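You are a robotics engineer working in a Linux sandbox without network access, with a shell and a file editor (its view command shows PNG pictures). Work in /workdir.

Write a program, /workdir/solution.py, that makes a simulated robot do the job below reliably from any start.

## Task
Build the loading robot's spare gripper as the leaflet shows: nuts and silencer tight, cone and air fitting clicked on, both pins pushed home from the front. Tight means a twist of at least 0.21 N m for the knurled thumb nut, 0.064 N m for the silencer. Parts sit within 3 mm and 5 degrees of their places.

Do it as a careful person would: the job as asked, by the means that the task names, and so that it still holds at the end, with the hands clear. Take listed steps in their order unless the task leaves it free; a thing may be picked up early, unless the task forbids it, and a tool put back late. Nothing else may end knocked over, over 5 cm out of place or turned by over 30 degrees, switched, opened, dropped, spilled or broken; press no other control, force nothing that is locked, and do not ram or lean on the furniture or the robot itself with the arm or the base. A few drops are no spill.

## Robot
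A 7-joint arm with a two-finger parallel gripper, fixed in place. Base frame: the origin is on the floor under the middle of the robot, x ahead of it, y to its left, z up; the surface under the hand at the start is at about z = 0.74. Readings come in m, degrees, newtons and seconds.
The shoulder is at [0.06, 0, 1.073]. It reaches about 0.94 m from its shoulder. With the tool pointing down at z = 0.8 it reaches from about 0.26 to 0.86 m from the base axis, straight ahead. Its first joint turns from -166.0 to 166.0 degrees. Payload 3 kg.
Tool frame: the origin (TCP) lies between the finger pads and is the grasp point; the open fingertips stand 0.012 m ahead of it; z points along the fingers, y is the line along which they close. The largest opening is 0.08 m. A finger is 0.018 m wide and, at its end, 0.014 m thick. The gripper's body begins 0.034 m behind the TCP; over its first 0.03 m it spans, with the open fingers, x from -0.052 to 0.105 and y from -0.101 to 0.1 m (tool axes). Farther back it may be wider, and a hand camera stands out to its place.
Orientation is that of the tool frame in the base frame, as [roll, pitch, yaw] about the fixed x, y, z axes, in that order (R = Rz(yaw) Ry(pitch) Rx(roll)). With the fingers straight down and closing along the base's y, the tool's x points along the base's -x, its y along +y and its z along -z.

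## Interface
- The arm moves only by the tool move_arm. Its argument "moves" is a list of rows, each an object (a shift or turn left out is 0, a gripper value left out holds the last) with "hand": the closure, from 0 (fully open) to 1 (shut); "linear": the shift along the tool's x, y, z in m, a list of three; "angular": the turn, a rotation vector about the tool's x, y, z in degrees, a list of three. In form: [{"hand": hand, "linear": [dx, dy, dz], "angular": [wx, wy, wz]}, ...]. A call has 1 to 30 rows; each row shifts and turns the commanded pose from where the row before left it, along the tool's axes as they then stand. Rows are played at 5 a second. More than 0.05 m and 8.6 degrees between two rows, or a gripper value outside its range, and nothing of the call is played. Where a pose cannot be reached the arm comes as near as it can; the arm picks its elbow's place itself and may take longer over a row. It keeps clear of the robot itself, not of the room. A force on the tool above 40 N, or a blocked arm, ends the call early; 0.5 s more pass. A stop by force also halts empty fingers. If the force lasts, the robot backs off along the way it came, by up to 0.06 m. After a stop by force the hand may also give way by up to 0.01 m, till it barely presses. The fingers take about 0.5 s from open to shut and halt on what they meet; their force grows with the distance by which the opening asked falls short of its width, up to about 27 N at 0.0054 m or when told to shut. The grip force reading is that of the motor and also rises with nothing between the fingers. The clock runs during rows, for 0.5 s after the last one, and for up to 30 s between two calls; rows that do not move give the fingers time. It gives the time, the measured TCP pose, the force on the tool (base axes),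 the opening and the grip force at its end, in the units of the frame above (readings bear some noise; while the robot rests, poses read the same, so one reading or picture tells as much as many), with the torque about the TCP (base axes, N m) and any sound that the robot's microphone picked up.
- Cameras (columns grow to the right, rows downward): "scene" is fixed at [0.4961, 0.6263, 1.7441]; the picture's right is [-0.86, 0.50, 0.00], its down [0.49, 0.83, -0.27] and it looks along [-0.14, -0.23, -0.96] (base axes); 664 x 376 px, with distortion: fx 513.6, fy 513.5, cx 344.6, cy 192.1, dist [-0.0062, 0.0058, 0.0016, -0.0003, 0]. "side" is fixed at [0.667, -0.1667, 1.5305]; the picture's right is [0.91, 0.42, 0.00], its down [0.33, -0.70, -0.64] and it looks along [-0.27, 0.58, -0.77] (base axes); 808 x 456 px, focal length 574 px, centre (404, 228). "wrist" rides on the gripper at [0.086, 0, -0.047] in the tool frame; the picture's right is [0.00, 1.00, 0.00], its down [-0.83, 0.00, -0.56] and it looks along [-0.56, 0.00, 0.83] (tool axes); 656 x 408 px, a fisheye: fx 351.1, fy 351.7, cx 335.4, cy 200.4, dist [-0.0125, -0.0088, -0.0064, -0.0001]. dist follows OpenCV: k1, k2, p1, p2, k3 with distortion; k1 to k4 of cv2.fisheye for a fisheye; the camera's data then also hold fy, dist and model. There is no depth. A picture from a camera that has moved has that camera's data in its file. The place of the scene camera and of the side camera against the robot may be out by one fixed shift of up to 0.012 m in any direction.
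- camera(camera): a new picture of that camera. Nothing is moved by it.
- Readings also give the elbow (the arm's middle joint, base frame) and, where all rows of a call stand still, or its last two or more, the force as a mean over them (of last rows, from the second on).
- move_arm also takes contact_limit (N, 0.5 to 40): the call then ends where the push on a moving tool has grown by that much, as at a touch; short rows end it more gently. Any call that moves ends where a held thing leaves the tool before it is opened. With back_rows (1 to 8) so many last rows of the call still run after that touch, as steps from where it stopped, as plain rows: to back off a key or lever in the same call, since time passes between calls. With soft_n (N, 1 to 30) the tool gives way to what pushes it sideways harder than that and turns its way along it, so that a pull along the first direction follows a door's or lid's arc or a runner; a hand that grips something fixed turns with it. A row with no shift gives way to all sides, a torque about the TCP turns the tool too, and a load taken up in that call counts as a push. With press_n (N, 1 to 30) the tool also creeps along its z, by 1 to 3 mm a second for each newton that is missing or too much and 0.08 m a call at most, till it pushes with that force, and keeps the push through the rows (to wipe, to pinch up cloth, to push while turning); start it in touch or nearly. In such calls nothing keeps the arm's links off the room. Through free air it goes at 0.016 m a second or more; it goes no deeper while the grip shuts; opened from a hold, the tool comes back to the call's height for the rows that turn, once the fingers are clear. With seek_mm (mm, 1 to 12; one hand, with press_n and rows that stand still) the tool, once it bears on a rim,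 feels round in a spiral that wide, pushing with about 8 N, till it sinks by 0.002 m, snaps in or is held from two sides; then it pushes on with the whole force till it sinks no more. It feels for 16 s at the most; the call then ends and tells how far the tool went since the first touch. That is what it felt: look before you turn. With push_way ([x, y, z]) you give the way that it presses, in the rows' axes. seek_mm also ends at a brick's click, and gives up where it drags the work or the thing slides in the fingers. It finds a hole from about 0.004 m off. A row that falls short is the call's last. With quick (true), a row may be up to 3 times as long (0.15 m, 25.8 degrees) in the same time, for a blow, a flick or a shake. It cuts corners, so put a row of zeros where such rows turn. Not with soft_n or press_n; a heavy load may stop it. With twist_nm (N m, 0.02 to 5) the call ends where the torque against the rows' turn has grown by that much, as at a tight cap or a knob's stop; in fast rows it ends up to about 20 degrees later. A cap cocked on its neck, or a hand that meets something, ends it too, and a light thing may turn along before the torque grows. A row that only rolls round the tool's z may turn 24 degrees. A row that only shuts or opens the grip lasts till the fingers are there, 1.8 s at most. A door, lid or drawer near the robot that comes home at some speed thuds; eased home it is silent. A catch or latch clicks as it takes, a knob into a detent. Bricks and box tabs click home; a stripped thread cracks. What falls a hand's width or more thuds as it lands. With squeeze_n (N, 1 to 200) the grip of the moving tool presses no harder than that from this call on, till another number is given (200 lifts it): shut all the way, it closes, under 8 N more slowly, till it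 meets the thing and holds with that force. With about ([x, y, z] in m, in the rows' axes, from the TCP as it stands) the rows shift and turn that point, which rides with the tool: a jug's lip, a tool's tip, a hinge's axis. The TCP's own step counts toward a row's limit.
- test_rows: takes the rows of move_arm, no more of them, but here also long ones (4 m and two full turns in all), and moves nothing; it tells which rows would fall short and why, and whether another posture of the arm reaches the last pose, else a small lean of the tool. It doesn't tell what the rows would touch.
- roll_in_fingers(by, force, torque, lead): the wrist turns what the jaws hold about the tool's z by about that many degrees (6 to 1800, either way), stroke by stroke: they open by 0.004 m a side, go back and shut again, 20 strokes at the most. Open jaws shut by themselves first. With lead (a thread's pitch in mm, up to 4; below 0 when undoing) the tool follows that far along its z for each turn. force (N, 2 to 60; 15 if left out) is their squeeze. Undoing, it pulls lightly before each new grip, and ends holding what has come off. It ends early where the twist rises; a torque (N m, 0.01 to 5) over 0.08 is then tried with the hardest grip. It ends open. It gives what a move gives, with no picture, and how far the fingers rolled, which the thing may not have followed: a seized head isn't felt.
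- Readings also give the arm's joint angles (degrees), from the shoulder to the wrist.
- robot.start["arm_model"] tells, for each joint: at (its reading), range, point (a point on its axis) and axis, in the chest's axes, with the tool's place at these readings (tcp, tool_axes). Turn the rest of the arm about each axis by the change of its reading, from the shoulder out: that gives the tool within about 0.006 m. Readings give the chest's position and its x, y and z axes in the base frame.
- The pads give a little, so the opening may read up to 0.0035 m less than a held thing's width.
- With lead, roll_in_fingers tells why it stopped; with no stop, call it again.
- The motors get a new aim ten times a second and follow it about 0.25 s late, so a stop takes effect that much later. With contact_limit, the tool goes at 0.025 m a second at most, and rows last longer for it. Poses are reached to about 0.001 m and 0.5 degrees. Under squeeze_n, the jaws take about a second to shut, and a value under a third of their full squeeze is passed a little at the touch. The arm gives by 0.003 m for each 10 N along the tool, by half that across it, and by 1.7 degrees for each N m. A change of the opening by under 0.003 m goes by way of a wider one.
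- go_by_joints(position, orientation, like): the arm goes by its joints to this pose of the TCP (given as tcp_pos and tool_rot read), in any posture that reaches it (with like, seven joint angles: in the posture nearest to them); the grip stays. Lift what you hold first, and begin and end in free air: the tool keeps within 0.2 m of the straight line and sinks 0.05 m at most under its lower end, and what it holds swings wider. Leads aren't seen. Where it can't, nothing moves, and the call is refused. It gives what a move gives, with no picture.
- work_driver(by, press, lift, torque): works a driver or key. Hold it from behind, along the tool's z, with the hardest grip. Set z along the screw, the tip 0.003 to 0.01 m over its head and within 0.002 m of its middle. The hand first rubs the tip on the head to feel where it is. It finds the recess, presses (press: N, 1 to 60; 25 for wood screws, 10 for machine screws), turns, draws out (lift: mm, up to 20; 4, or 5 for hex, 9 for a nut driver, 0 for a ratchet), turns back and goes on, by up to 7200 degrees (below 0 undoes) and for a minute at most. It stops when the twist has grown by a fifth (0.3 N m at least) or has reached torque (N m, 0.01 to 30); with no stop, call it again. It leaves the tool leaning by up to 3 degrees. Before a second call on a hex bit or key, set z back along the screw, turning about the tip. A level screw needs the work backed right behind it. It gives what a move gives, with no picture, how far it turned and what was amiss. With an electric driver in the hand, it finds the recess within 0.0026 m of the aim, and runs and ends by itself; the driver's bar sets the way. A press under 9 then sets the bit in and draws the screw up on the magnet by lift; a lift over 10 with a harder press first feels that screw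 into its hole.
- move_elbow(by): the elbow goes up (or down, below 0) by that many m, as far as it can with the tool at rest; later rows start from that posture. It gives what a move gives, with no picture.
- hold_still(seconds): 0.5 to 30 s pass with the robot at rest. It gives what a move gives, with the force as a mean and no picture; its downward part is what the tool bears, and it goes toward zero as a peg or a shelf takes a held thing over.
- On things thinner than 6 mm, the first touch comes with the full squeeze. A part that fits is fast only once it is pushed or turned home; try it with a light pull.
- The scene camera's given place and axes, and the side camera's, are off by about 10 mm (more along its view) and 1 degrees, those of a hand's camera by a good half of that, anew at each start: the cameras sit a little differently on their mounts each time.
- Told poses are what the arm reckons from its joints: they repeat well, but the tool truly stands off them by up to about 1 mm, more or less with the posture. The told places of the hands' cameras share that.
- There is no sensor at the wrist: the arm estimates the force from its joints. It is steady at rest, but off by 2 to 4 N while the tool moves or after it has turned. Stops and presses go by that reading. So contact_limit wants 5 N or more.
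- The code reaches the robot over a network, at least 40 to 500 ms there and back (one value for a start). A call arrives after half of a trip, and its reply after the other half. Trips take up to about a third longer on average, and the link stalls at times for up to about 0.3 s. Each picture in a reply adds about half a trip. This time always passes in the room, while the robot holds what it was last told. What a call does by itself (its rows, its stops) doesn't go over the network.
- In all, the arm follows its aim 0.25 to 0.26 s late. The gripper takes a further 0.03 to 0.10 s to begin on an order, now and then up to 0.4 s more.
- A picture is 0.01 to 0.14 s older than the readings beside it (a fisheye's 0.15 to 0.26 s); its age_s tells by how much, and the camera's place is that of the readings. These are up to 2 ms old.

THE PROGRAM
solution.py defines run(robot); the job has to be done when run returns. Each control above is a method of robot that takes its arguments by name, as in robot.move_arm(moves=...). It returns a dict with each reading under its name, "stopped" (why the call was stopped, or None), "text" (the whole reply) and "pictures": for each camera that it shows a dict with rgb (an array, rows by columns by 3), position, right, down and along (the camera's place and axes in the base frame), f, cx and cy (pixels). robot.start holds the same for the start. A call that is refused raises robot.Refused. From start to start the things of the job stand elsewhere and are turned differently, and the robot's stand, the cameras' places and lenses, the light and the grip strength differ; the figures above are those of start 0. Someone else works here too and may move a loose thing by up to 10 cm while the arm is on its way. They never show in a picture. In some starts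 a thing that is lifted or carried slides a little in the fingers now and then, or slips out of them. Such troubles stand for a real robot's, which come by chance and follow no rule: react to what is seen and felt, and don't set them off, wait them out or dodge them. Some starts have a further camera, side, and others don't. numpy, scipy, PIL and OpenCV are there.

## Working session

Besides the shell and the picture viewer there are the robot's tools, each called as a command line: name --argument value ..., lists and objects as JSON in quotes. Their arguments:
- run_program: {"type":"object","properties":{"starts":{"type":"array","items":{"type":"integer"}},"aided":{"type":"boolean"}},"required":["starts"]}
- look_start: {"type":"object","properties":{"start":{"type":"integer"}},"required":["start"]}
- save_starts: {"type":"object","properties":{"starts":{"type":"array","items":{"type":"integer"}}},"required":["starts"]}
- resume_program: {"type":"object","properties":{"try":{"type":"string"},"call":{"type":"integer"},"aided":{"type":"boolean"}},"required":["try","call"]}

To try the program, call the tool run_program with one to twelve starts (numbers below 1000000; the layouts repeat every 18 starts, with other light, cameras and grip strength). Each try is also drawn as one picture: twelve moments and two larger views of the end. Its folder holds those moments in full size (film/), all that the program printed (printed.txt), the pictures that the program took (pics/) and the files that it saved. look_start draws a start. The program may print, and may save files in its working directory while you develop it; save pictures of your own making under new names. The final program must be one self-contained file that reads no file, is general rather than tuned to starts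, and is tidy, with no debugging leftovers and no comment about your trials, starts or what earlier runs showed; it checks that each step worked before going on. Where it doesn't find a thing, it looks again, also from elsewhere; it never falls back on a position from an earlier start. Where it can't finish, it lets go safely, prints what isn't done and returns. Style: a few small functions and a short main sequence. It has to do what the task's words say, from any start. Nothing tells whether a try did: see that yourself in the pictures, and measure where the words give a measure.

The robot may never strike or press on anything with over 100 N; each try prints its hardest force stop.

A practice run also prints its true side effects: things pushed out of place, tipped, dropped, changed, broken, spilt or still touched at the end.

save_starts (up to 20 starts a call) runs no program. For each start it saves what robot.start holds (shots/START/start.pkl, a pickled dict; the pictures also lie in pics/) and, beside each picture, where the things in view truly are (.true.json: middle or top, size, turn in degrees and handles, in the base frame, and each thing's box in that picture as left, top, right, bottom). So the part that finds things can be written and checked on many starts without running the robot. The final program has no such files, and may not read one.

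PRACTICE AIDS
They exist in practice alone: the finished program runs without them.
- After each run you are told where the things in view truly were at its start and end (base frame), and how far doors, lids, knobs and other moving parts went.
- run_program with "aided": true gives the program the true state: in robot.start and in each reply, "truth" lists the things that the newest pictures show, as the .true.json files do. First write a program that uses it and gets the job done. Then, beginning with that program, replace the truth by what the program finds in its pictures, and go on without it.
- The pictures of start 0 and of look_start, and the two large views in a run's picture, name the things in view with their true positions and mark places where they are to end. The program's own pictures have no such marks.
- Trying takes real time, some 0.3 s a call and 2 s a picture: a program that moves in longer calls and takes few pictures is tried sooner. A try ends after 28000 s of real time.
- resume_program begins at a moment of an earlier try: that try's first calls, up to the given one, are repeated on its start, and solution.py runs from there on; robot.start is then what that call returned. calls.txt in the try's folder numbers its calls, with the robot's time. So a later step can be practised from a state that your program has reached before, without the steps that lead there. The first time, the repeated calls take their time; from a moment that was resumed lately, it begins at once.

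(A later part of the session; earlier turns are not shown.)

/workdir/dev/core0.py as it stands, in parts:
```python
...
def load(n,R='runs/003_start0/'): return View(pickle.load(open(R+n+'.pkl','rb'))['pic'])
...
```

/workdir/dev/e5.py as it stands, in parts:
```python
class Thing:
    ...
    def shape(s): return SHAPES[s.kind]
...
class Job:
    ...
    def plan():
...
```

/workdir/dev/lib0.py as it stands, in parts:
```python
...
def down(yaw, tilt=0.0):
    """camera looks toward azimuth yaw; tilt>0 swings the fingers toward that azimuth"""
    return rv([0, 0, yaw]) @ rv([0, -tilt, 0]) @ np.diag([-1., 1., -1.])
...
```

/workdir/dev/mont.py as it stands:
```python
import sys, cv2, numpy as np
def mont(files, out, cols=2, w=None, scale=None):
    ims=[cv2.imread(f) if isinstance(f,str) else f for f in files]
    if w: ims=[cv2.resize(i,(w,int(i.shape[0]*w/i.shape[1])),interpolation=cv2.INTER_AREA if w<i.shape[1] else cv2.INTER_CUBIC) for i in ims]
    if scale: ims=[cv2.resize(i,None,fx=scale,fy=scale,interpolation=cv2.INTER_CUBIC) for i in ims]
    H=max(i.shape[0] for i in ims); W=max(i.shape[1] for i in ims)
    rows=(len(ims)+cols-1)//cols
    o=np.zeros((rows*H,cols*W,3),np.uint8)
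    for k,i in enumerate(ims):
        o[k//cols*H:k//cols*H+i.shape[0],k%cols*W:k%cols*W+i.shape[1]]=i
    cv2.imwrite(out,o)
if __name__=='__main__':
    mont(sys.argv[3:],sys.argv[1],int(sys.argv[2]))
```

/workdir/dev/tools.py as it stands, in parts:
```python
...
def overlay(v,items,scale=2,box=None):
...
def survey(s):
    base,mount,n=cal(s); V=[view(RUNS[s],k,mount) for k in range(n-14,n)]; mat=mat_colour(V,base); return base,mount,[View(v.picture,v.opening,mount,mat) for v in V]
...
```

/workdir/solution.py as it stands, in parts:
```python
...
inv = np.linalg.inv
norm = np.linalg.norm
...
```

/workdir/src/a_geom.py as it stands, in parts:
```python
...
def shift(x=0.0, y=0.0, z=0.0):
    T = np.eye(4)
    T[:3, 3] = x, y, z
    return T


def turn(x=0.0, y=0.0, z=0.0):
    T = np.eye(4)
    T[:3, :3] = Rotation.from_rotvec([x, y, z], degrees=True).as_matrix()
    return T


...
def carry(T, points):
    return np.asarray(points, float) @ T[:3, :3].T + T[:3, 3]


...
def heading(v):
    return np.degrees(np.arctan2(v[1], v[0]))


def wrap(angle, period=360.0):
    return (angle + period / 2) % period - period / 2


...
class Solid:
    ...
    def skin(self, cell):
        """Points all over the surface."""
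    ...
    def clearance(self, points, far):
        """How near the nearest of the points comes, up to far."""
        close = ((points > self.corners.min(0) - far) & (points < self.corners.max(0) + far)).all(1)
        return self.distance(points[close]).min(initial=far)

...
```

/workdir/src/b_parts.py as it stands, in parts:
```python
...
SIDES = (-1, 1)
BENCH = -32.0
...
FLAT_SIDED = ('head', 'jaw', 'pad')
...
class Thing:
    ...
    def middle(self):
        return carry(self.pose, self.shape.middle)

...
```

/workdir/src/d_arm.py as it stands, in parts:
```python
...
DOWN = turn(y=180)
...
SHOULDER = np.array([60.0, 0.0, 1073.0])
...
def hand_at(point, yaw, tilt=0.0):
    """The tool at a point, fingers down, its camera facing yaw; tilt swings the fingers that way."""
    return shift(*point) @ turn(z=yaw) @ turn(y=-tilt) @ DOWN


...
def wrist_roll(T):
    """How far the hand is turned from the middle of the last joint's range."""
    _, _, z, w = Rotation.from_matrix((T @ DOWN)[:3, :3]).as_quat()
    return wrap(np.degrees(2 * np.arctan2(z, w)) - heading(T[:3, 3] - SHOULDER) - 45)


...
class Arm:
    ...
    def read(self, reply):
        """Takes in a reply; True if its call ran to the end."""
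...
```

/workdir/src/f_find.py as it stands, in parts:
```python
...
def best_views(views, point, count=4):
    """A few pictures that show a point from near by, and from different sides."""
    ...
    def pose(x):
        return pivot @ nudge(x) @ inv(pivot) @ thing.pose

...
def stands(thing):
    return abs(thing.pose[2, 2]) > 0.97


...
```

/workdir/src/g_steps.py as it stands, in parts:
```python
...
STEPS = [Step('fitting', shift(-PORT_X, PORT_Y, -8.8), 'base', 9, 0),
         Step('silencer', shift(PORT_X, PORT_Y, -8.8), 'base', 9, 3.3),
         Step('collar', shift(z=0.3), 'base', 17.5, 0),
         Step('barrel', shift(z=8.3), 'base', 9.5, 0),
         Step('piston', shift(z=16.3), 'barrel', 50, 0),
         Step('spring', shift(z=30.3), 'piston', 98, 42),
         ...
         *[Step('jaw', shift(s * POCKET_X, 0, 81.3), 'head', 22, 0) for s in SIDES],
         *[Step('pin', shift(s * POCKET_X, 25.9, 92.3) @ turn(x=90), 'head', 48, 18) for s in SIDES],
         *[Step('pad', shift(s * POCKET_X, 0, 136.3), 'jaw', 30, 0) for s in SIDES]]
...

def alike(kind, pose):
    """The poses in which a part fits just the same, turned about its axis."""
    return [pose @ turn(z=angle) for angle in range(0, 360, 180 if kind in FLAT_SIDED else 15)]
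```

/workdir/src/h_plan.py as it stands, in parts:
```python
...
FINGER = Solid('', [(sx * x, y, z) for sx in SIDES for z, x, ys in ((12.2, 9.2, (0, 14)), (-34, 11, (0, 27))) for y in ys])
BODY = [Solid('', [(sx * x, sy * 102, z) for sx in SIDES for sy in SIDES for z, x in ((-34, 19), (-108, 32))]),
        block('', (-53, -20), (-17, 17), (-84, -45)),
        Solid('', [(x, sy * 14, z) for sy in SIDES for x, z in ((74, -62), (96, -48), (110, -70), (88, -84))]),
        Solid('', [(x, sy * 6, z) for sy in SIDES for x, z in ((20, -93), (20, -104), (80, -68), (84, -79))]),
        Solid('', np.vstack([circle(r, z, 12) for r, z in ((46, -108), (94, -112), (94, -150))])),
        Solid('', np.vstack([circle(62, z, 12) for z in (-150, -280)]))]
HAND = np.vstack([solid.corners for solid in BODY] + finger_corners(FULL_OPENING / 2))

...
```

```bash
cd /workdir; cat dev/e5.py; echo ------; cat dev/e7.py; ls runs; cat dev/show.sh
```

```text
class Thing:
    def __init__(s, kind, pose): s.kind, s.pose, s.built = kind, pose, False
    @property
    def shape(s): return SHAPES[s.kind]
KIND = {'seal collar': 'collar', 'cylinder barrel': 'barrel', 'piston': 'piston', 'return spring': 'spring', 'gripper head': 'head', 'rod bush': 'bush',
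        'gripper jaw': 'jaw', 'lock pin': 'pin', 'jaw pad': 'pad', 'drive cone': 'cone', 'knurled thumb nut': 'nut', 'air fitting': 'fitting'}
def from_truth(t):
    k = KIND[t['name']]; T = shift(*np.array(t['centre']) * 1000) @ turn(z=t['yaw'])
    if k == 'pin': T = T @ turn(x=-90 - t['tilt'] * 0.4) @ turn(z=90)
    return Thing(k, T @ shift(*-SHAPES[k].middle))
STEPS = [('fitting', shift(-60, -54, -8.8), 9), ('silencer', shift(60, -54, -8.8), 9), ('collar', shift(), 18), ('barrel', shift(z=8), 10), ('piston', shift(z=17.5), 49),
         ('spring', shift(z=72), 58), ('head', shift(z=67), 63), ('nut', shift(-80, 0, 80.7), 10), ('nut', shift(80, 0, 80.7), 10), ('bush', shift(z=68.7), 61), ('cone', shift(z=115), 15),
         ('jaw', shift(-31, 0, 81), 22), ('jaw', shift(31, 0, 81), 22), ('pin', shift(-31, -48.5, 92) @ turn(x=-90) @ turn(z=90), 48), ('pin', shift(31, -48.5, 92) @ turn(x=-90) @ turn(z=90), 48),
         ('pad', shift(-31, 0, 136), 30), ('pad', shift(31, 0, 136), 30)]
def f(T): return gap(np.eye(4), T).round(1)
class Job:
    def obstacles(s, but): return np.vstack([carry(s.base, BASE.skin)] + [carry(t.pose, t.shape.skin) for t in s.things if t is not but])
def refine(thing, views):
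    up = thing.kind in FLAT_SIDED or thing.kind == 'pin'
    c = carry(thing.pose, thing.shape.middle); P = thing.pose
    mk = lambda x: shift(*c) @ nudge(x) @ shift(*-c) @ P
    x, share = fit(lambda x: [(v, thing.shape, inv(v.pose) @ mk(x)) for v in views], [4, 4, .1 if thing.kind != 'pin' else .5, .02, .02, 4 if up else .01], (6, 4, 3, 2, 1.5, 1.5))
    thing.pose = mk(x); print('  refine', x.round(2), round(share, 2))
def in_hand(arm, thing, held):
    v = arm.look(); C = inv(CAMERA @ arm.mount)
    x, share = fit(lambda x: [(v, thing.shape, C @ nudge(x) @ held)], [1.5, 1, 1.5, 1, 2, 1], (6, 4, 3, 2, 1.5, 1.5))
    print('  in hand', x.round(2), round(share, 2)); return nudge(x) @ held
def say(robot, tag):
    r = robot.last
    print('  ', tag, '#%d' % robot.k, 't', r['t'], 'w', r['gripper_width'], 'F', r['wrist_force'], 'M', r['wrist_torque'], [l for l in r['text'].split('\n') if not l.startswith(('t:', 'tcp', 'tool', 'wrist', 'grip', 'joint', 'elbow', 'chest', 'mean'))])
def truth_of(robot, job, thing):
    if not robot.truth: return
    c = carry(thing.pose, thing.shape.middle)
    L = [t for t in robot.truth if KIND.get(t['name']) == thing.kind]
    if L:
        t = min(L, key=lambda t: norm(np.array(t['centre']) * 1000 - c))
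        print('   truth', carry(inv(job.base), np.array(t['centre']) * 1000).round(1), 'foot/top', (np.array(t['foot_top_z']) * 1000 - job.base[2, 3]).round(1), 'tilt', t['tilt'], 'yaw', round(wrap(t['yaw'] - heading(job.base[:3, 0]))), 'mine', carry(inv(job.base), c).round(1))
def step(robot, arm, job, kind, seat, depth):
    base = job.base; floor = base[2, 3] + BENCH; seat = base @ seat
    thing = [t for t in job.things if t.kind == kind and not t.built][0]
    obs = job.obstacles(thing); top = obs[:, 2].max(); print(kind, '#%d' % robot.k)
    def plan():
        o1, o2 = near(obs, thing.pose), near(obs, seat)
        G = sorted([(strain(T) + crowding(T, w + SLACK, o1, floor) + lift / 4, T, w) for T, w, lift in grips(thing, floor)], key=lambda g: g[0])
        best = []
        for c, T, w in G[:120]:
            if not np.isfinite(c) or best and c > min(b[0] for b in best): break
            P = placings(kind, inv(T) @ thing.pose, w, seat, depth, o2, floor)
            if P: best.append((c + P[0][0], T, w, P[0][1]))
        return min(best, key=lambda b: b[0])
    c, T, w, end = plan(); G = inv(thing.pose) @ T
    print('  plan', round(c, 2), 'lean', lean(T).round(), 'roll', wrist_roll(T).round(), 'w', w, 'place lean', lean(end @ G).round(), 'roll', wrist_roll(end @ G).round())
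    arm.grip(80)
    arm.travel(T @ shift(z=-max(55, thing.shape.middle[2] * 2 - GRIPS[kind][0][0][2] + 30)), top + 30)
    refine(thing, [arm.look()]); truth_of(robot, job, thing)
    T = thing.pose @ G
    arm.grip(w + SLACK)
    arm.move(T @ shift(z=-25)); arm.move(T, step=5, rest=1, contact_limit=8); arm.settle(T)
    arm.grip(0, 200); arm.move(rest=2); say(robot, 'gripped')
    held = inv(arm.pose) @ thing.pose
    held = shift(y=-carry(held, GRIPS[kind][0][0])[1]) @ held
    hang = T[2, 3] - carry(thing.pose, thing.shape.corners)[:, 2].min()
    arm.move(shift(z=20) @ arm.aim, step=10)
    arm.travel(drawn_back(kind, end, depth + 15) @ inv(held), top + max(hang, 12) + 15)
    held = in_hand(arm, thing, held); thing.pose = arm.pose @ held; truth_of(robot, job, thing)
    goal = lambda by: drawn_back(kind, end, by) @ inv(held)
    left = lambda: gap(end, arm.pose @ held)[:3].round(1)
    arm.move(goal(depth + 3), rest=1); arm.settle(goal(depth + 3)); print('  over', left())
    arm.move(goal(-3), step=2, rest=1, contact_limit=6); print('  left', left()); say(robot, 'in')
    way = (inv(arm.aim) @ end)[:3, 2] * (1 if kind == 'pin' else -1)
    if kind not in ('spring',):
        arm.move(rest=10, press_n=6 if kind in ('nut', 'silencer') else 15, push_way=way.round(4).tolist()); print('  pressed', left()); say(robot, 'press')
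    if abs(left()[2]) > (3 if kind not in ('nut', 'silencer') else 10.5):
        arm.move(rest=5, press_n=12, push_way=way.round(4).tolist(), seek_mm=3); print('  sought', left()); say(robot, 'seek')
    thing.pose = arm.pose @ held
    if kind in ('nut', 'silencer'):
        arm.look(); truth_of(robot, job, thing)
        for i in range(12):
            arm.read(robot.roll_in_fingers(by=360, force=12, torque=0.09 if kind == 'silencer' else 0.28, lead=1.25)); arm.aim = arm.pose
            print('  rolled', left(), 'roll', wrist_roll(arm.pose).round()); say(robot, 'roll')
            if 'twist' in arm.reply['text'] or 'tight' in arm.reply['text'] or arm.reply['stopped']: break
        thing.pose = end
    arm.grip(w + 6); say(robot, 'open')
    arm.move(shift(z=30) @ arm.aim, step=8); thing.built = True
    arm.move(raised(arm.aim, job.obstacles(None)[:, 2].max() + 25), rest=1); arm.grip(80)
    arm.look(); truth_of(robot, job, thing)
    if kind == 'spring': thing.pose = base @ shift(z=31.5)
def run(robot):
    robot = Rec(robot); arm = Arm(robot); job = Job(); T0 = robot.truth
    base = search_base(arm); views = circle_base(arm, base) + sweep(arm, base)
    job.base, arm.mount = calibrate(views, base); print(f(job.base), f(arm.mount))
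    _pk.dump((job.base, arm.mount, robot.n), open('cal.pkl', 'wb'))
    job.things = [from_truth(t) for t in T0] + [Thing('silencer', job.base @ shift(350, 75, -25)), Thing('stand', job.base @ shift(265, 75, BENCH)), Thing('rack', job.base @ shift(220, -128, BENCH))]
    for s in STEPS:
        try: step(robot, arm, job, *s)
        except Exception as e:
            import traceback; traceback.print_exc(); break
    for c in ('side', 'scene'): robot.camera(camera=c)
    if 1:
        p = robot.start['pictures']['side']; c = np.array(p['position']) * 1000 + np.array(p['along']) * 450
------

def mz(arm): return round(float(np.array(arm.reply['wrist_torque']) @ arm.pose[:3, 2]), 3)
def heard(arm): return ([l for l in arm.reply['text'].split('\n') if l.startswith('heard')], (arm.reply['stopped'] or '')[:40])
def fetch(robot, arm, job, kind, seat, depth, yaw=None, tilt=0, spot=None, lift=0):
    base = job.base; floor = base[2, 3] + BENCH; seat = base @ seat
    thing = [t for t in job.things if t.kind == kind and not t.built][0]
    obs = job.obstacles(thing); top = obs[:, 2].max(); print(kind, '#%d' % robot.k)
    o1, o2 = near(obs, thing.pose), near(obs, seat)
    G = sorted([(strain(T) + crowding(T, w + SLACK, o1, floor) + lf / 4, T, w) for T, w, lf in grips(thing, floor) if abs(lean(T) - tilt) < 4 and lf >= lift], key=lambda g: g[0])
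    best = []
    for c, T, w in G[:40]:
        if not np.isfinite(c) or best and c > min(b[0] for b in best): break
        P = placings(kind, inv(T) @ thing.pose, w, seat, depth, o2, floor)
        if P: best.append((c + P[0][0], T, w, P[0][1]))
    c, T, w, end = min(best, key=lambda b: b[0]); G = inv(thing.pose) @ T
    if yaw is not None: end = seat @ turn(z=yaw - heading(-(inv(base) @ seat @ G)[:3, 0]))
    arm.grip(80)
    arm.travel(T @ shift(z=-max(55, thing.shape.middle[2] * 2 - GRIPS[kind][0][0][2] + 30)), top + 30)
    refine(thing, [arm.look()])
    T = thing.pose @ G
    arm.grip(w + SLACK)
    arm.move(T @ shift(z=-25)); arm.move(T, step=5, rest=1, contact_limit=8); arm.settle(T)
    arm.grip(0, 200); arm.move(rest=2); say(robot, 'gripped')
    held = inv(arm.pose) @ thing.pose
    held = shift(y=-carry(held, GRIPS[kind][0][0])[1]) @ held
    hang = T[2, 3] - carry(thing.pose, thing.shape.corners)[:, 2].min()
    arm.move(shift(z=20) @ arm.aim, step=10)
    arm.travel(drawn_back(kind, end, depth + 8) @ inv(held), top + max(hang, 12) + 15)
    held = in_hand(arm, thing, held); thing.pose = arm.pose @ held; truth_of(robot, job, thing)
    goal = lambda by: drawn_back(kind, end, by) @ inv(held)
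    left = lambda: gap(end, arm.pose @ held)[:3].round(1)
    arm.move(goal(depth + 3), rest=1); arm.settle(goal(depth + 3)); print('  over', left())
    return thing, end, held, w, goal, left
def put(robot, arm, job, kind, seat, depth, ok, **kw):
    thing, end, held, w, goal, left = fetch(robot, arm, job, kind, seat, depth, **kw)
    arm.move(goal(ok - 5), step=2, rest=1, contact_limit=6); print('  left', left()); say(robot, 'in')
    way = (inv(arm.aim) @ end)[:3, 2] * (1 if kind == 'pin' else -1)
    if abs(left()[2]) > ok:
        arm.move(rest=5, press_n=9, push_way=way.round(4).tolist(), seek_mm=3); print('  sought', left()); say(robot, 'seek')
    thing.pose = end; thing.built = True
    return thing, end, held, w, goal, left
def away(robot, arm, job, thing, w):
    arm.grip(w + 6); arm.move(shift(z=30) @ arm.aim, step=8)
    arm.move(raised(arm.aim, job.obstacles(None)[:, 2].max() + 25), rest=1); arm.grip(80); arm.look(); truth_of(robot, job, thing)
def tz(robot, job, thing):
    c = carry(thing.pose, thing.shape.middle)
    L = [t for t in robot.truth or [] if KIND.get(t['name'], t['name']) == thing.kind and norm(np.array(t['centre']) * 1000 - c) < 20]
    return [(round(t['foot_top_z'][0] * 1000 - job.base[2, 3], 1), t['yaw']) for t in L]
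def screw(robot, arm, job, thing, w, n, per, squeezes, zf):
    T0 = arm.pose.copy(); arm.look(); print('  start', tz(robot, job, thing), 'noise', [(arm.move(rest=2), mz(arm))[1] for _ in range(5)])
    sq = iter(squeezes); force = next(sq); total = 0; last = None
    for k in range(50 if n < 5 else 20):
        M = []
        for i in range(n):
            opt = dict(press_n=5) if k == 0 else {}
            arm.move(arm.aim @ turn(z=per), rest=1, **opt); M.append(mz(arm))
            if heard(arm) != ([], ''): M.append(heard(arm))
        if k == 0:
            z0 = arm.pose[2, 3]; f0 = arm.force[2]; arm.move(shift(z=2.5) @ arm.aim, rest=3); print('  pull', round(arm.pose[2, 3] - z0, 2), round(f0, 1), arm.force.round(1)); arm.move(shift(z=-2.5) @ arm.aim, rest=1)
            T0[2, 3] = max(arm.pose[2, 3] - 3, zf)
        g = arm.reply['grip_force']; F = arm.force.round(1); wd = arm.opening
        arm.grip(w + 6); m_open = mz(arm)
        arm.move(T0, rest=1); arm.look(); now = tz(robot, job, thing)
        print('  k', k, 'sq', force, 'g', g, 'w', round(wd, 1), 'M', M, 'open', m_open, 'back', mz(arm), 'F', F, now, 't', robot.last['t'], flush=True)
        mm = [m for m in M if isinstance(m, float)]
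        if k > 1 and (last or min(mm[1:]) < min(base_m) - 0.08 or max(mm[1:]) > max(base_m) + 0.08):
            last = True; force = next(sq, None)
            if force is None: break
        if k == 1: base_m = mm[1:]
        arm.grip(0, force); arm.move(rest=2)
def run(robot):
    robot = Rec(robot); arm = Arm(robot); job = Job(); T0 = robot.truth
    base = search_base(arm); views = circle_base(arm, base)
    job.base, arm.mount = calibrate(views, base); print(f(job.base), f(arm.mount))
    job.things = [from_truth(t) for t in T0] + [Thing('silencer', job.base @ shift(350, 75, -25)), Thing('stand', job.base @ shift(265, 75, BENCH)), Thing('rack', job.base @ shift(220, -128, BENCH))]
    try:
        if job.base[1, 3] < 200:
            thing, end, held, w, goal, left = put(robot, arm, job, 'silencer', shift(60, -54, -8.8), 9, 8.3, yaw=-92)
            screw(robot, arm, job, thing, w, 4, 16, (6, 6, 10, 15, 22, 200, 200), job.base[2, 3] + 19); away(robot, arm, job, thing, w)
            return
        thing, end, held, w, goal, left = put(robot, arm, job, 'head', shift(z=67.3), 24, 3); away(robot, arm, job, thing, w)
        thing, end, held, w, goal, left = put(robot, arm, job, 'nut', shift(-80, 0, 81.3), 10, 8, yaw=90 + 45 + 100)
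        screw(robot, arm, job, thing, w, 8, 24, (8, 8, 12, 16, 22, 200, 200), job.base[2, 3] + 103); away(robot, arm, job, thing, w)
        thing, end, held, w, goal, left = put(robot, arm, job, 'jaw', shift(31, 0, 81.3), 22, 3); away(robot, arm, job, thing, w)
        seat = shift(31, -48.5, 92.3) @ turn(x=-90) @ turn(z=90)
        thing, end, held, w, goal, left = fetch(robot, arm, job, 'pin', seat, 48, tilt=20, lift=3)
        arm.move(goal(14), step=2, rest=1, contact_limit=6); print('  left', left()); say(robot, 'in')
        way = (inv(arm.aim) @ end)[:3, 2].round(4).tolist()
        if left()[2] < -16: arm.move(rest=5, press_n=9, push_way=way, seek_mm=3); print('  sought', left()); say(robot, 'seek')
        thing.pose = arm.pose @ held; arm.grip(w + 8); arm.move(arm.aim @ shift(z=-40), rest=1); arm.look(); truth_of(robot, job, thing); arm.grip(0, 200)
        P = lambda y: job.base @ hand_at((31, y - 13, 92.3 + 7), 90, 20)
        arm.move(P(-48.5 - 25), rest=1); arm.move(P(-48.5 + 2), step=1.5, rest=1, contact_limit=6); say(robot, 'push'); print(f(inv(job.base) @ arm.pose))
        for F in (8, 14, 20, 28):
            arm.move(rest=10, press_n=F, push_way=(inv(arm.aim) @ job.base)[:3, 1].round(4).tolist()); say(robot, 'press'); print(f(inv(job.base) @ arm.pose))
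        thing.pose = end; thing.built = True; arm.move(P(-70)); away(robot, arm, job, thing, w)
    except Exception: 
        import traceback; traceback.print_exc()
002_start0
003_start0
004_start0
005_start0
005_start12
005_start14
005_start3
005_start6
005_start7
006_start0
006_start1
006_start17
007_start11
007_start5
008_start1
008_start17
009_start5
010_start5
011_start10
011_start11
011_start13
011_start14
011_start15
011_start16
011_start2
011_start4
011_start5
011_start6
011_start8
011_start9
#!/bin/bash
sed -e "s/'hardest press of base, trunk or arm so far: [0-9]* N',\? \?//; s/'stops so far: [^']*',\? \?//; s/; the commanded pose[^]]*//; s/the force on the tool changed by as much as was asked/CONTACT/; s/it sank and bears again, or is held from two sides/SANK/; s/the tool went since the first touch/went/; s/ M \[[^]]*\]//; s/foot\/top \[[^]]*\]//" "$@" | cut -c1-230
```

View /workdir/start0/pics/000_side.png

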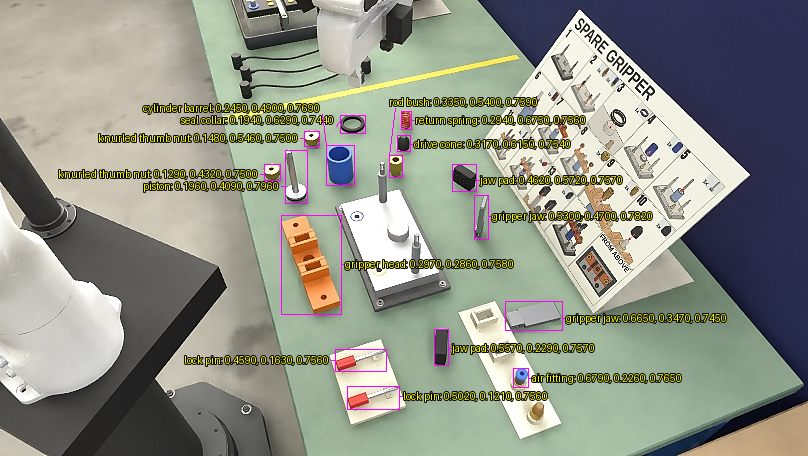

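View /workdir/dev/leaf1.png

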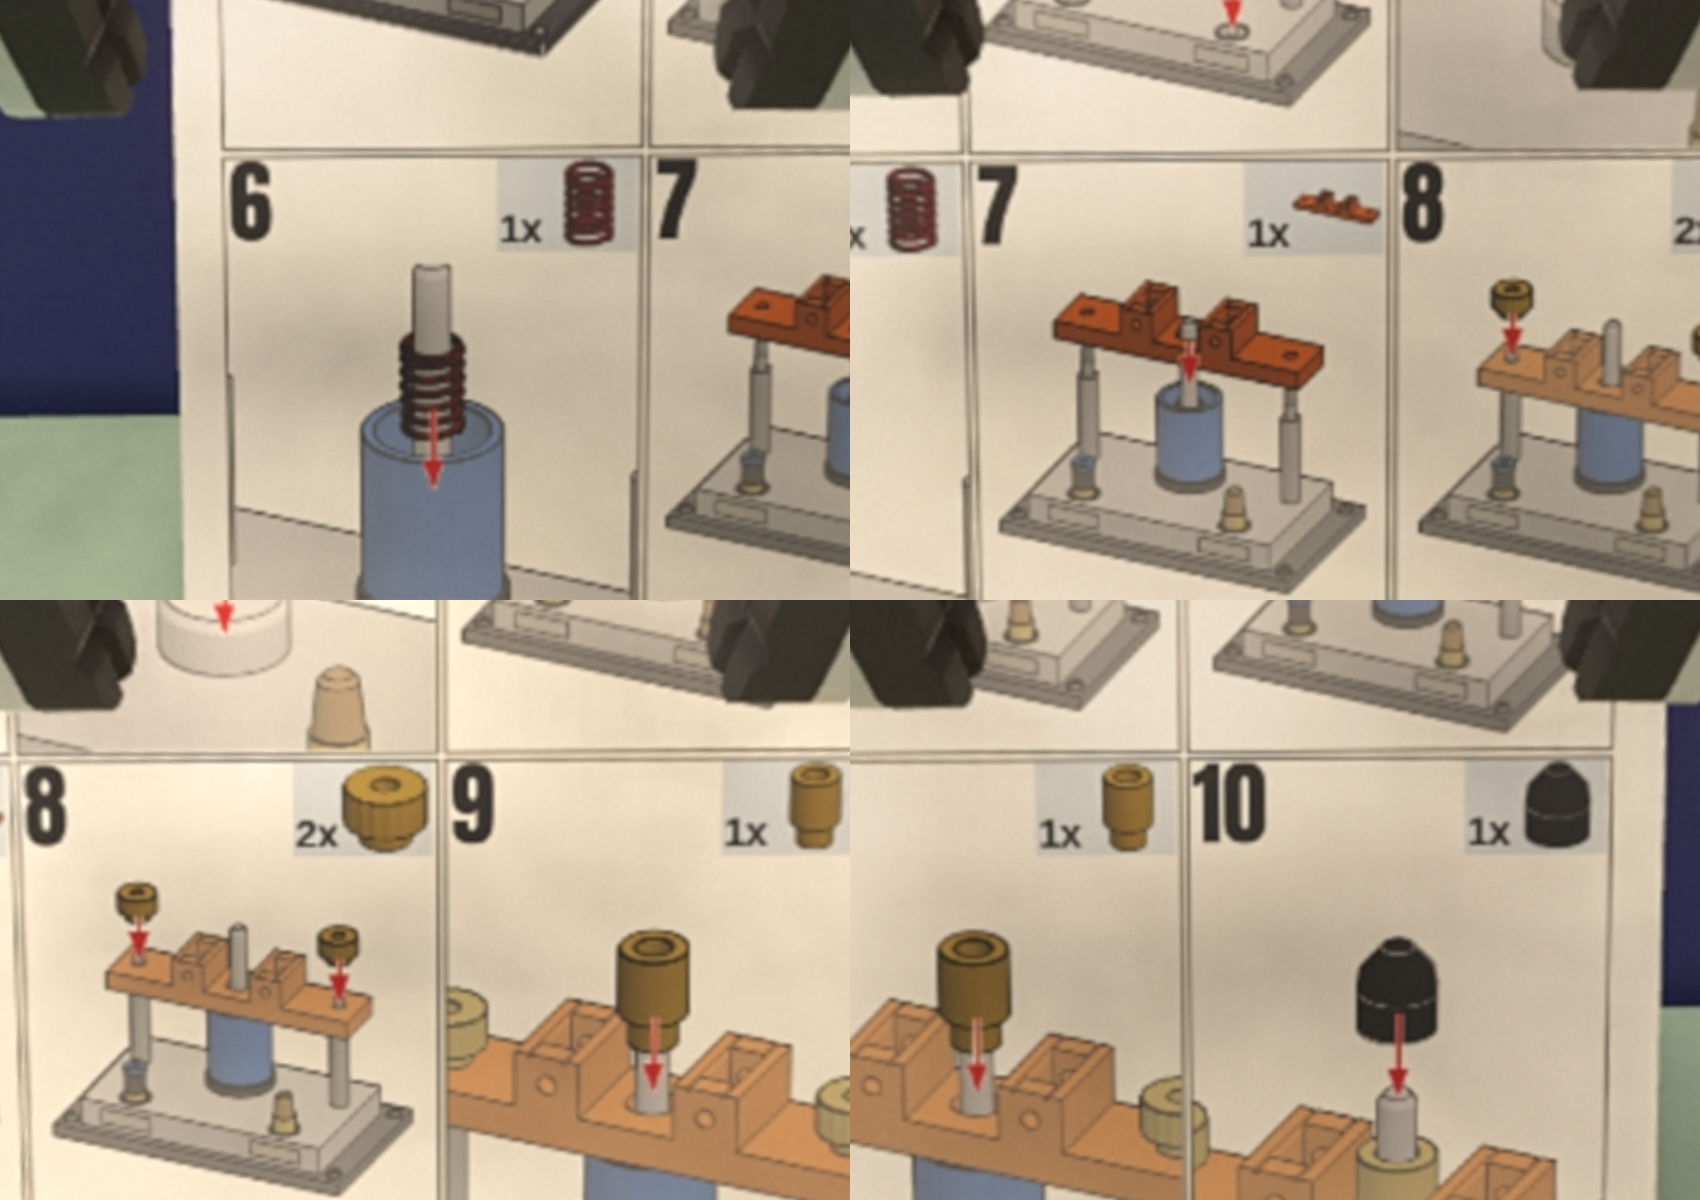

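```bash
cd /workdir; export OMP_NUM_THREADS=1; (python3 /tmp/t14.py 0 2 4 6 7 9 > /tmp/o1.txt 2>&1 &) ; python3 /tmp/t14.py 12 13 14 15 16 3 > /tmp/o2.txt 2>&1; sleep 5; cat /tmp/o1.txt /tmp/o2.txt | cut -c1-400
```

```text
  false []
0 17 t 37 maxerr 1.2 []
  false []
2 17 t 28 maxerr 1.3 []
  false []
4 17 t 29 maxerr 1.0 [('fitting', [300.0, 75.0, -7.0], 0, ([0.2, -0.4, -1.1], 0.44, 1.0))]
  false [('bush', [-434.0, 279.0, -20.0], 0.43)]
6 17 t 42 maxerr 1.3 []
  false [('nut', [-422.0, -78.0, -19.0], 0.44)]
7 17 t 38 maxerr 1.6 []
  false []
9 17 t 38 maxerr 1.3 []
  false []
12 17 t 39 maxerr 1.5 []
  false []
13 17 t 33 maxerr 1.2 []
  false []
14 17 t 31 maxerr 1.6 []
  false []
15 17 t 36 maxerr 2.2 []
  false [('piston', [365.0, 296.0, -19.0], 0.42)]
16 17 t 35 maxerr 1.5 []
  false []
3 17 t 36 maxerr 2.2 []
```

```bash
cd /workdir; export OMP_NUM_THREADS=1; cat > /tmp/t20.py <<'E'
exec(open('dev/tools.py').read())
ims=[]
for s,k in ((0,'jaw'),(12,'jaw'),(4,'jaw'),(7,'jaw'),(4,'pin'),(12,'pin'),(14,'pin'),(15,'pin'),(6,'fitting'),(7,'fitting'),(9,'fitting'),(16,'silencer'),(13,'silencer'),(15,'silencer'),(3,'silencer')):
    b,L=pickle.load(open(f'/tmp/found{s}.pkl','rb')); _,m,V=survey(s)
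    C=[Thing(kk,T,sc) for kk,T,sc in L if kk==k]
    if k=='pin': t=max(C,key=lambda t:abs(wrap(heading((inv(b)@t.pose)[:3,2])+90))+abs(t.middle[2]-b[2,3]+16)*3)
    else: t=min(C,key=lambda t:abs(t.pose[2,2])-0.01*t.middle[2])
    v=best_views(V,t.middle)[0]
    im=overlay(v,[(t.shape,t.pose)],3,330); cv2.putText(im,f'{s} {k}',(5,20),0,.7,(0,0,255),2); ims.append(im)
    print(s,k,carry(inv(b),t.middle).round(1),(inv(b)@t.pose)[:3,2].round(2))
cv2.imwrite('/tmp/m.png',np.vstack([np.hstack(ims[i:i+5]) for i in (0,5,10)]))
E
python3 /tmp/t20.py
```

```text
0 jaw [205.1 150.4 -26.3] [ 0.07  1.   -0.05]
12 jaw [ 84.6  78.5 -15.5] [-1.    0.03  0.  ]
4 jaw [264.3  45.8  14.3] [-0.  0.  1.]
7 jaw [274.8  44.   15.1] [ 0. -0.  1.]
4 pin [ 242.  -122.1  -16.3] [-0.55 -0.83 -0.01]
12 pin [ 206.2 -162.8  -16. ] [-0.08  1.    0.03]
14 pin [ 164.5 -170.1  -24.3] [ 0.92 -0.4  -0.02]
15 pin [ 166.4 -138.4  -21. ] [-0.96 -0.26 -0.06]
6 fitting [331.9  61.  -20.2] [ 0.84 -0.53  0.01]
7 fitting [297.1 116.4 -24.1] [ 0.05  1.   -0.01]
9 fitting [291.  115.8 -23.5] [0. 1. 0.]
16 silencer [330.1  20.4 -23.8] [-0.97  0.22 -0.12]
13 silencer [337.1 143.8 -22.7] [ 0.7   0.69 -0.16]
15 silencer [357.3 -25.4 -23.6] [-0.92 -0.38 -0.03]
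3 silencer [394.   72.2 -23.4] [ 0.81 -0.58 -0.06]
```

View /tmp/m.png

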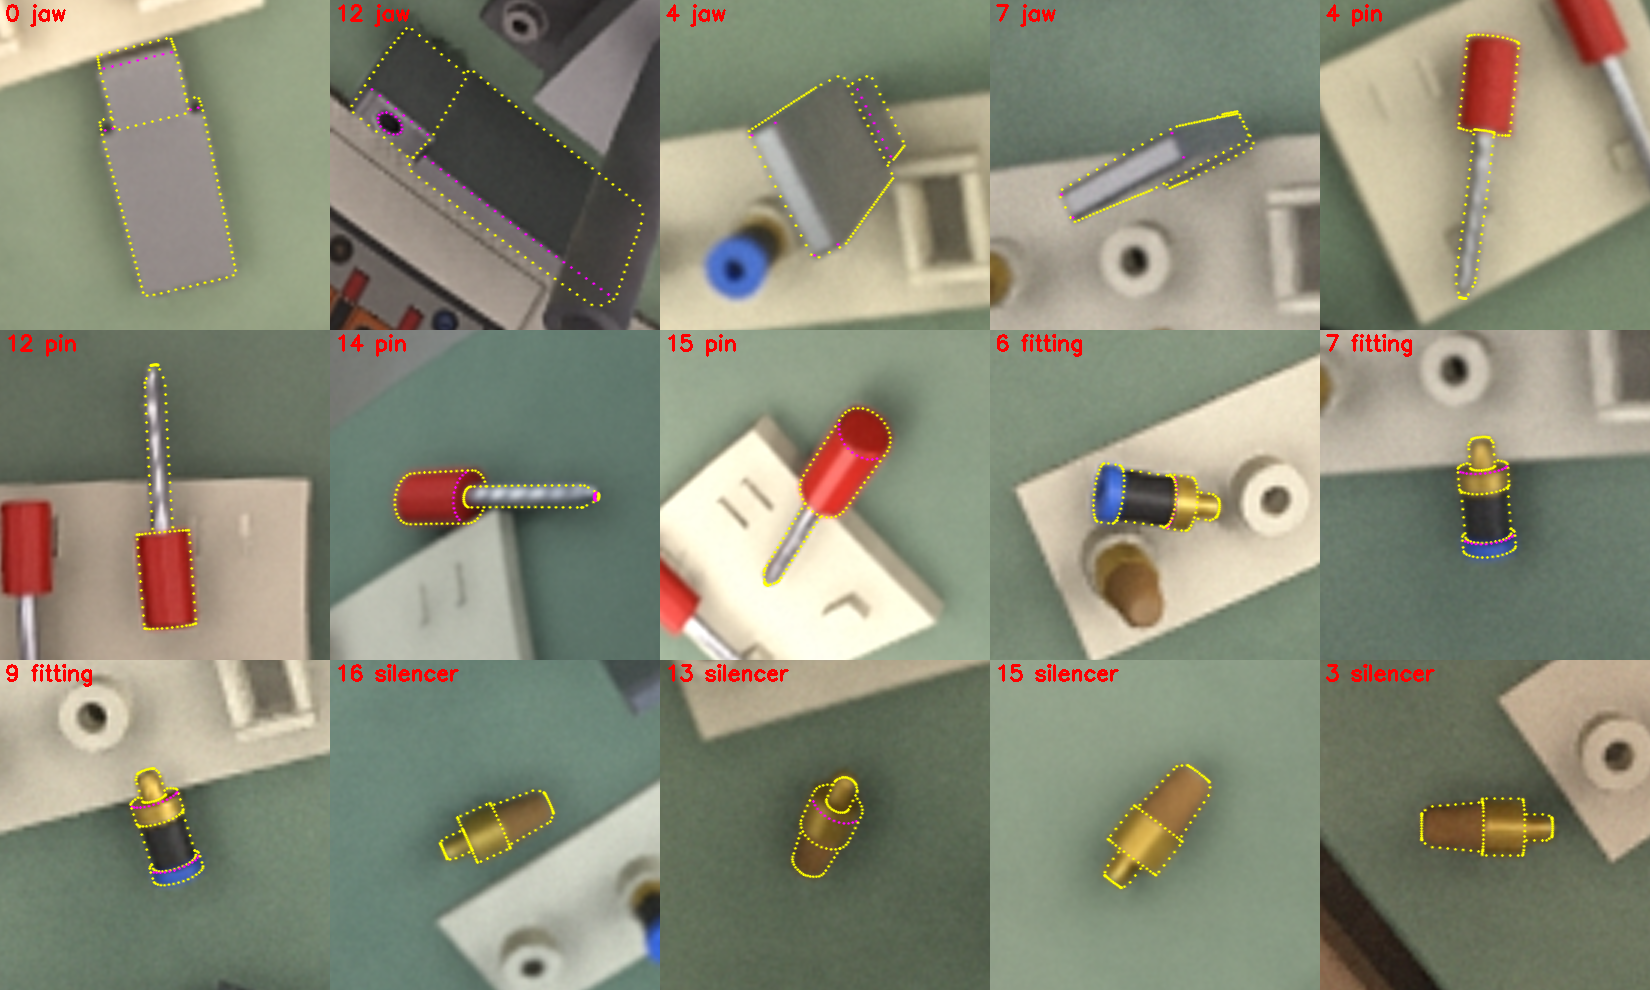

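```bash
cd /workdir; export OMP_NUM_THREADS=1; python3 - <<'E'
s=open('src/d_arm.py').read()
s=s.replace("""    _, _, z, w = Rotation.from_matrix((T @ DOWN)[:3, :3]).as_quat()
    return wrap(np.degrees(2 * np.arctan2(z, w)) - heading(T[:3, 3] - SHOULDER) - 45)
""","""    return wrap(heading((T[1, 1] - T[0, 0], -T[1, 0] - T[0, 1])) - heading(T[:3, 3] - SHOULDER) - 45)
""")
open('src/d_arm.py','w').write(s)
s=open('src/g_steps.py').read()
s=s.replace("'head', 48, 18)","'head', 48, 0)")
s=s[:s.index("\n\ndef alike")]
open('src/g_steps.py','w').write(s)
s=open('src/h_plan.py').read()
s=s[:s.index("HAND = np")]
s+='''
# How wide a part is for fingers that close along its x and its y, and where the TCP may lie on it (best place first).
GRIPS = {
    'fitting': (None, 15.8, [(0, 0, z) for z in (24, 27, 18, 9)]),
    'silencer': (None, 17, [(0, 0, z) for z in (24, 15)]),
    'collar': (None, 50.6, [(0, 0, z) for z in (14, 4)]),
    'barrel': (None, 46.8, [(0, 0, z) for z in (46, 30)]),
    'piston': (None, 11.8, [(0, 0, z) for z in (99, 45)]),
    'spring': (None, 20.4, [(0, 0, z) for z in (30, 24, 16)]),
    'head': (None, 44, [(s * 27, 0, 33) for s in SIDES]),
    'nut': (None, 28.6, [(0, 0, z) for z in (20, 14)]),
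    'bush': (None, 24.6, [(0, 0, z) for z in (34, 29, 22)]),
    'cone': (None, 24, [(0, 0, z) for z in (14, 9)]),
    'jaw': (8, 31.6, [(0, 0, z) for z in (74, 58, 44)]),
    'pin': (None, 15, [(0, 0, z) for z in (66, 71, 60)]),
    'pad': (16.8, 40.8, [(0, 0, z) for z in (27, 17)]),
}
SLACK = 9.0

Plan = namedtuple('Plan', 'cost hand width end')


def lean(T):
    """How far the fingers point away from straight down."""
    return np.degrees(np.arccos(np.clip(-T[2, 2], -1, 1)))


def alike(kind, pose):
    """The poses in which a part is just the same, turned about its axis."""
    if kind in FLAT_SIDED:
        return [pose, pose @ turn(z=180)]
    return [pose @ turn(z=heading(pose[2, :2]) + angle) for angle in range(0, 360, 15)]


def near(points, T):
    """The points that a hand at T may meet, thinned out beyond the fingers' reach."""
    distance = norm(points[:, :2] - T[:2, 3], axis=1)
    return np.vstack([points[distance < 75], points[(distance >= 75) & (distance < 260)][::3]])


def crowding(T, width, obstacles, floor, own=np.zeros((0, 3))):
    """A cost that grows as the hand at T, open by SLACK or shut on a width, comes near to things.

    It is infinite where the hand would touch them. The points of own may lie between the fingers.
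    """
    points = carry(inv(T), obstacles)
    out = abs(points[:, 1]) - width / 2
    by_fingers = FINGER.clearance(np.c_[points[:, 0], out - np.clip(out, 0, SLACK / 2), points[:, 2]], 15)
    if by_fingers < 1.2 or fingertip_height(T, width) < floor + 1.9:
        return np.inf
    points = np.vstack([points[points[:, 2] < -10], carry(inv(T), own)])
    by_body = min(min(solid.clearance(points, 25), carry(T, solid.corners)[:, 2].min() - floor) for solid in BODY)
    return 6 * np.exp(-by_fingers / 3) + 10 * np.exp(-by_body / 7) if by_body > 3 else np.inf


def strain(T):
    """A cost for leaning, and for poses near the ends of the arm's range."""
    if abs(wrist_roll(T)) > 145 or lean(T) > 75:
        return np.inf
    stretch = max(norm(carry(T, [0, 0, -210]) - SHOULDER) - 720, 0)
    return 3 * (lean(T) > 4) + (lean(T) / 30) ** 2 + ((wrist_roll(T) + 25) / 130) ** 2 + stretch / 25


def fingertip_height(T, width):
    return carry(T, FINGER.corners * [1, 0, 1])[:, 2].min() - abs(T[2, 1]) * (width / 2 + 18)


def holds(thing):
    """(cost, hand in the thing's frame, width) for each way that the fingers may close on a thing."""
    *widths, spots = GRIPS[thing.kind]
    spots = [spot for spot in spots if spot[2] == spots[0][2] or thing.pose[2, 2] < 0.97]
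    for spot, (yaw, width), tilt in itertools.product(spots, zip((90, 0), widths), range(-180, 180, 5)):
        for side in (0, 180)[:1 + (thing.kind in FLAT_SIDED)] if width else ():
            yield (spots[0][2] - spot[2]) ** 2 / 400, hand_at(spot, yaw + side, tilt), width


def best_grip(thing, hands, width, obstacles, floor):
    """The cheapest of some hand poses on a thing, each raised as far as it has to be and may be: (cost, pose)."""
    best, own = (np.inf, None), carry(thing.pose, thing.shape.skin[::3])
    for T in sorted(hands, key=strain):
        bite = T[2, 3] - fingertip_height(T, width)
        for lift in np.arange(max(floor + 2 + bite - T[2, 3], 0), 4.1 if stands(thing) else bite - 2, 1.5):
            if strain(T) + lift / 3 < best[0]:
                cost = strain(T) + lift / 3 + crowding(shift(z=lift) @ T, width, obstacles, floor, own)
                best = min(best, (cost, shift(z=lift) @ T), key=lambda option: option[0])
    return best


def best_end(held, width, ends, depth, obstacles, floor):
    """The cheapest of the end poses for a held part that comes to it from depth away along its z: (cost, end)."""
    best = np.inf, None
    for end in sorted(ends, key=lambda end: strain(end @ inv(held))):
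        cost = strain(end @ inv(held))
        for by in (0, depth / 2):
            if cost < best[0]:
                cost += crowding(end @ shift(z=by) @ inv(held), width, obstacles, floor) / 2
        best = min(best, (cost, end), key=lambda option: option[0])
    return best


def plans(thing, ends, depth, obstacles, floor):
    """Ways to grip a thing and to bring it to one of the end poses, the cheapest first."""
    here, there, poses = near(obstacles, thing.pose), near(obstacles, ends[0]), alike(thing.kind, thing.pose)
    options, found = [], []
    for extra, hand, width in holds(thing):
        hands = [T for T in np.array(poses) @ hand if lean(T) < 53 and abs(T[2, 1]) < 0.12]
        if hands:
            least = extra + min(map(strain, hands)) + min(strain(end @ hand) for end in ends)
            options.append((least, extra, hands, width))
    for least, extra, hands, width in sorted(options, key=lambda option: option[0]) + [(np.inf,) * 4]:
        found.sort(key=lambda plan: plan.cost)
        while found and found[0].cost <= least:
            yield found.pop(0)
        if np.isinf(least):
            return
        cost, hand = best_grip(thing, hands, width, here, floor)
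        if np.isfinite(cost):
            more, end = best_end(inv(hand) @ thing.pose, width, ends, depth, there, floor)
            found += [Plan(extra + cost + more, hand, width, end)] * bool(np.isfinite(more))
'''
open('src/h_plan.py','w').write(s)
E
cat > /tmp/t19.py <<'E'
exec(open('dev/tools.py').read())
for s in map(int,sys.argv[1:]):
    b,L=pickle.load(open(f'/tmp/found{s}.pkl','rb')); floor=b[2,3]+BENCH
    L=[Thing(k,T) for k,T,_ in L]+[Thing('base',b)]; built=[]; out=[]; t0=time.time()
    for st in STEPS:
        t=[x for x in L if x.kind==st.kind][0]; L.remove(t)
        obs=np.vstack([carry(x.pose,x.shape.skin) for x in L+built])
        P=next(plans(t,alike(st.kind,b@st.seat@shift(z=st.short)),st.depth-st.short,obs,floor),None)
        if P:
            H=P.end@inv(t.pose)@P.hand
            if P.cost>6 or lean(H)>5 or lean(P.hand)>5: out.append(f'{st.kind} c{P.cost:.1f} l{lean(P.hand):.0f}/{lean(H):.0f} r{wrist_roll(P.hand):.0f}/{wrist_roll(H):.0f} tip{fingertip_height(P.hand,P.width)-floor:.1f} w{P.width} {(inv(t.pose)@P.hand)[:3,3].round()}')
        else: out.append(st.kind.upper()+' NONE')
        built.append(Thing(st.kind,b@st.seat))
    print(s,round(time.time()-t0),'; '.join(out),flush=True)
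E
(python3 /tmp/t19.py 0 2 4 6 7 9 > /tmp/o1.txt 2>&1 &) ; python3 /tmp/t19.py 12 13 14 15 16 3 > /tmp/o2.txt 2>&1; sleep 8; cat /tmp/o1.txt /tmp/o2.txt
```

```text
0 5 jaw c23.1 l23/70 r-34/47 tip2.0 w31.6 [-11.  -0.  43.]; pin c14.0 l1/32 r-21/-52 tip12.7 w15 [-4. -8. 71.]; pin c13.9 l2/43 r-14/-43 tip12.2 w15 [-4. -8. 71.]
2 5 pin c16.4 l20/24 r-79/117 tip14.0 w15 [ -6. -11.  71.]; pin c13.5 l1/43 r-28/-54 tip12.9 w15 [-4. -8. 71.]; pad c7.5 l0/0 r91/36 tip17.7 w40.8 [ 0.  0. 30.]
4 6 fitting c6.2 l0/0 r-89/92 tip20.7 w15.8 [ 0. -0. 27.]; head c6.1 l0/0 r47/34 tip20.8 w44 [-27.   0.  33.]; PIN NONE; pin c14.4 l0/43 r-66/-55 tip12.2 w15 [-4. -8. 71.]
6 7 FITTING NONE; jaw c10.2 l20/20 r-35/-144 tip58.9 w31.6 [-0. -0. 74.]; pin c12.1 l4/32 r-37/-60 tip14.3 w15 [-5. -9. 71.]; pin c13.3 l1/43 r-29/-54 tip13.0 w15 [-4. -8. 71.]
7 8 fitting c23.0 l40/50 r-37/-92 tip2.0 w15.8 [ 6.  7. 27.]; pin c13.9 l1/32 r-43/-69 tip12.8 w15 [-4. -8. 71.]; pin c13.8 l1/43 r-33/-61 tip12.8 w15 [-4. -8. 71.]; pad c7.3 l0/0 r94/24 tip17.7 w40.8 [ 0.  0. 30.]
9 6 FITTING NONE; pin c14.0 l0/32 r-28/-58 tip12.7 w15 [-4. -8. 71.]; pin c13.7 l0/43 r-19/-49 tip12.9 w15 [-4. -8. 71.]; pad c7.2 l0/0 r-137/-50 tip17.9 w16.8 [ 0. -0. 30.]
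12 10 bush c13.9 l25/25 r38/32 tip20.6 w24.6 [ 0.  0. 35.]; JAW NONE; pin c13.4 l0/32 r-26/-63 tip13.5 w15 [-4. -8. 71.]; pin c11.8 l3/28 r-29/124 tip14.9 w15 [-5. -9. 71.]
13 6 silencer c30.5 l49/50 r-69/-57 tip6.5 w17 [ -4. -12.  22.]; head c14.7 l15/15 r28/34 tip21.9 w44 [27. -0. 36.]; pin c14.3 l1/32 r-28/-58 tip12.2 w15 [-4. -8. 71.]; pin c14.1 l2/43 r-20/-49 tip12.3 w15 [-4. -8. 71.]
14 5 bush c9.5 l0/0 r24/-114 tip23.3 w24.6 [ 0. -0. 35.]; jaw c10.4 l25/25 r-8/-26 tip58.6 w8 [ 0. -0. 74.]; pin c14.2 l1/32 r8/-33 tip12.4 w15 [-4. -8. 71.]; PIN NONE
15 7 fitting c13.5 l15/15 r-120/5 tip15.9 w15.8 [ 0.  0. 27.]; silencer c22.1 l47/45 r97/-24 tip3.5 w17 [ -3. -10.  24.]; pin c12.1 l3/32 r-110/-58 tip2.0 w15 [-3. -5. 71.]; pin c12.5 l4/43 r-21/-51 tip13.4 w15 [-5. -9. 71.]
16 5 fitting c6.9 l0/0 r-9/15 tip21.5 w15.8 [ 0. -0. 27.]; SILENCER NONE; jaw c10.3 l20/20 r11/-36 tip58.9 w8 [ 0.  0. 74.]; pin c13.8 l1/32 r-10/-42 tip12.8 w15 [-4. -8. 71.]; pin c13.8 l1/43 r-15/-34 tip12.3 w15 [-4. -8. 71.]
3 6 silencer c21.3 l48/45 r-136/-50 tip5.0 w17 [ -3. -11.  23.]; head c7.2 l0/0 r51/46 tip24.1 w44 [-27.   0.  36.]; pin c13.5 l1/32 r-19/-53 tip13.2 w15 [-4. -8. 71.]; pin c13.2 l1/43 r-10/-43 tip13.3 w15 [-4. -8. 71.]
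```

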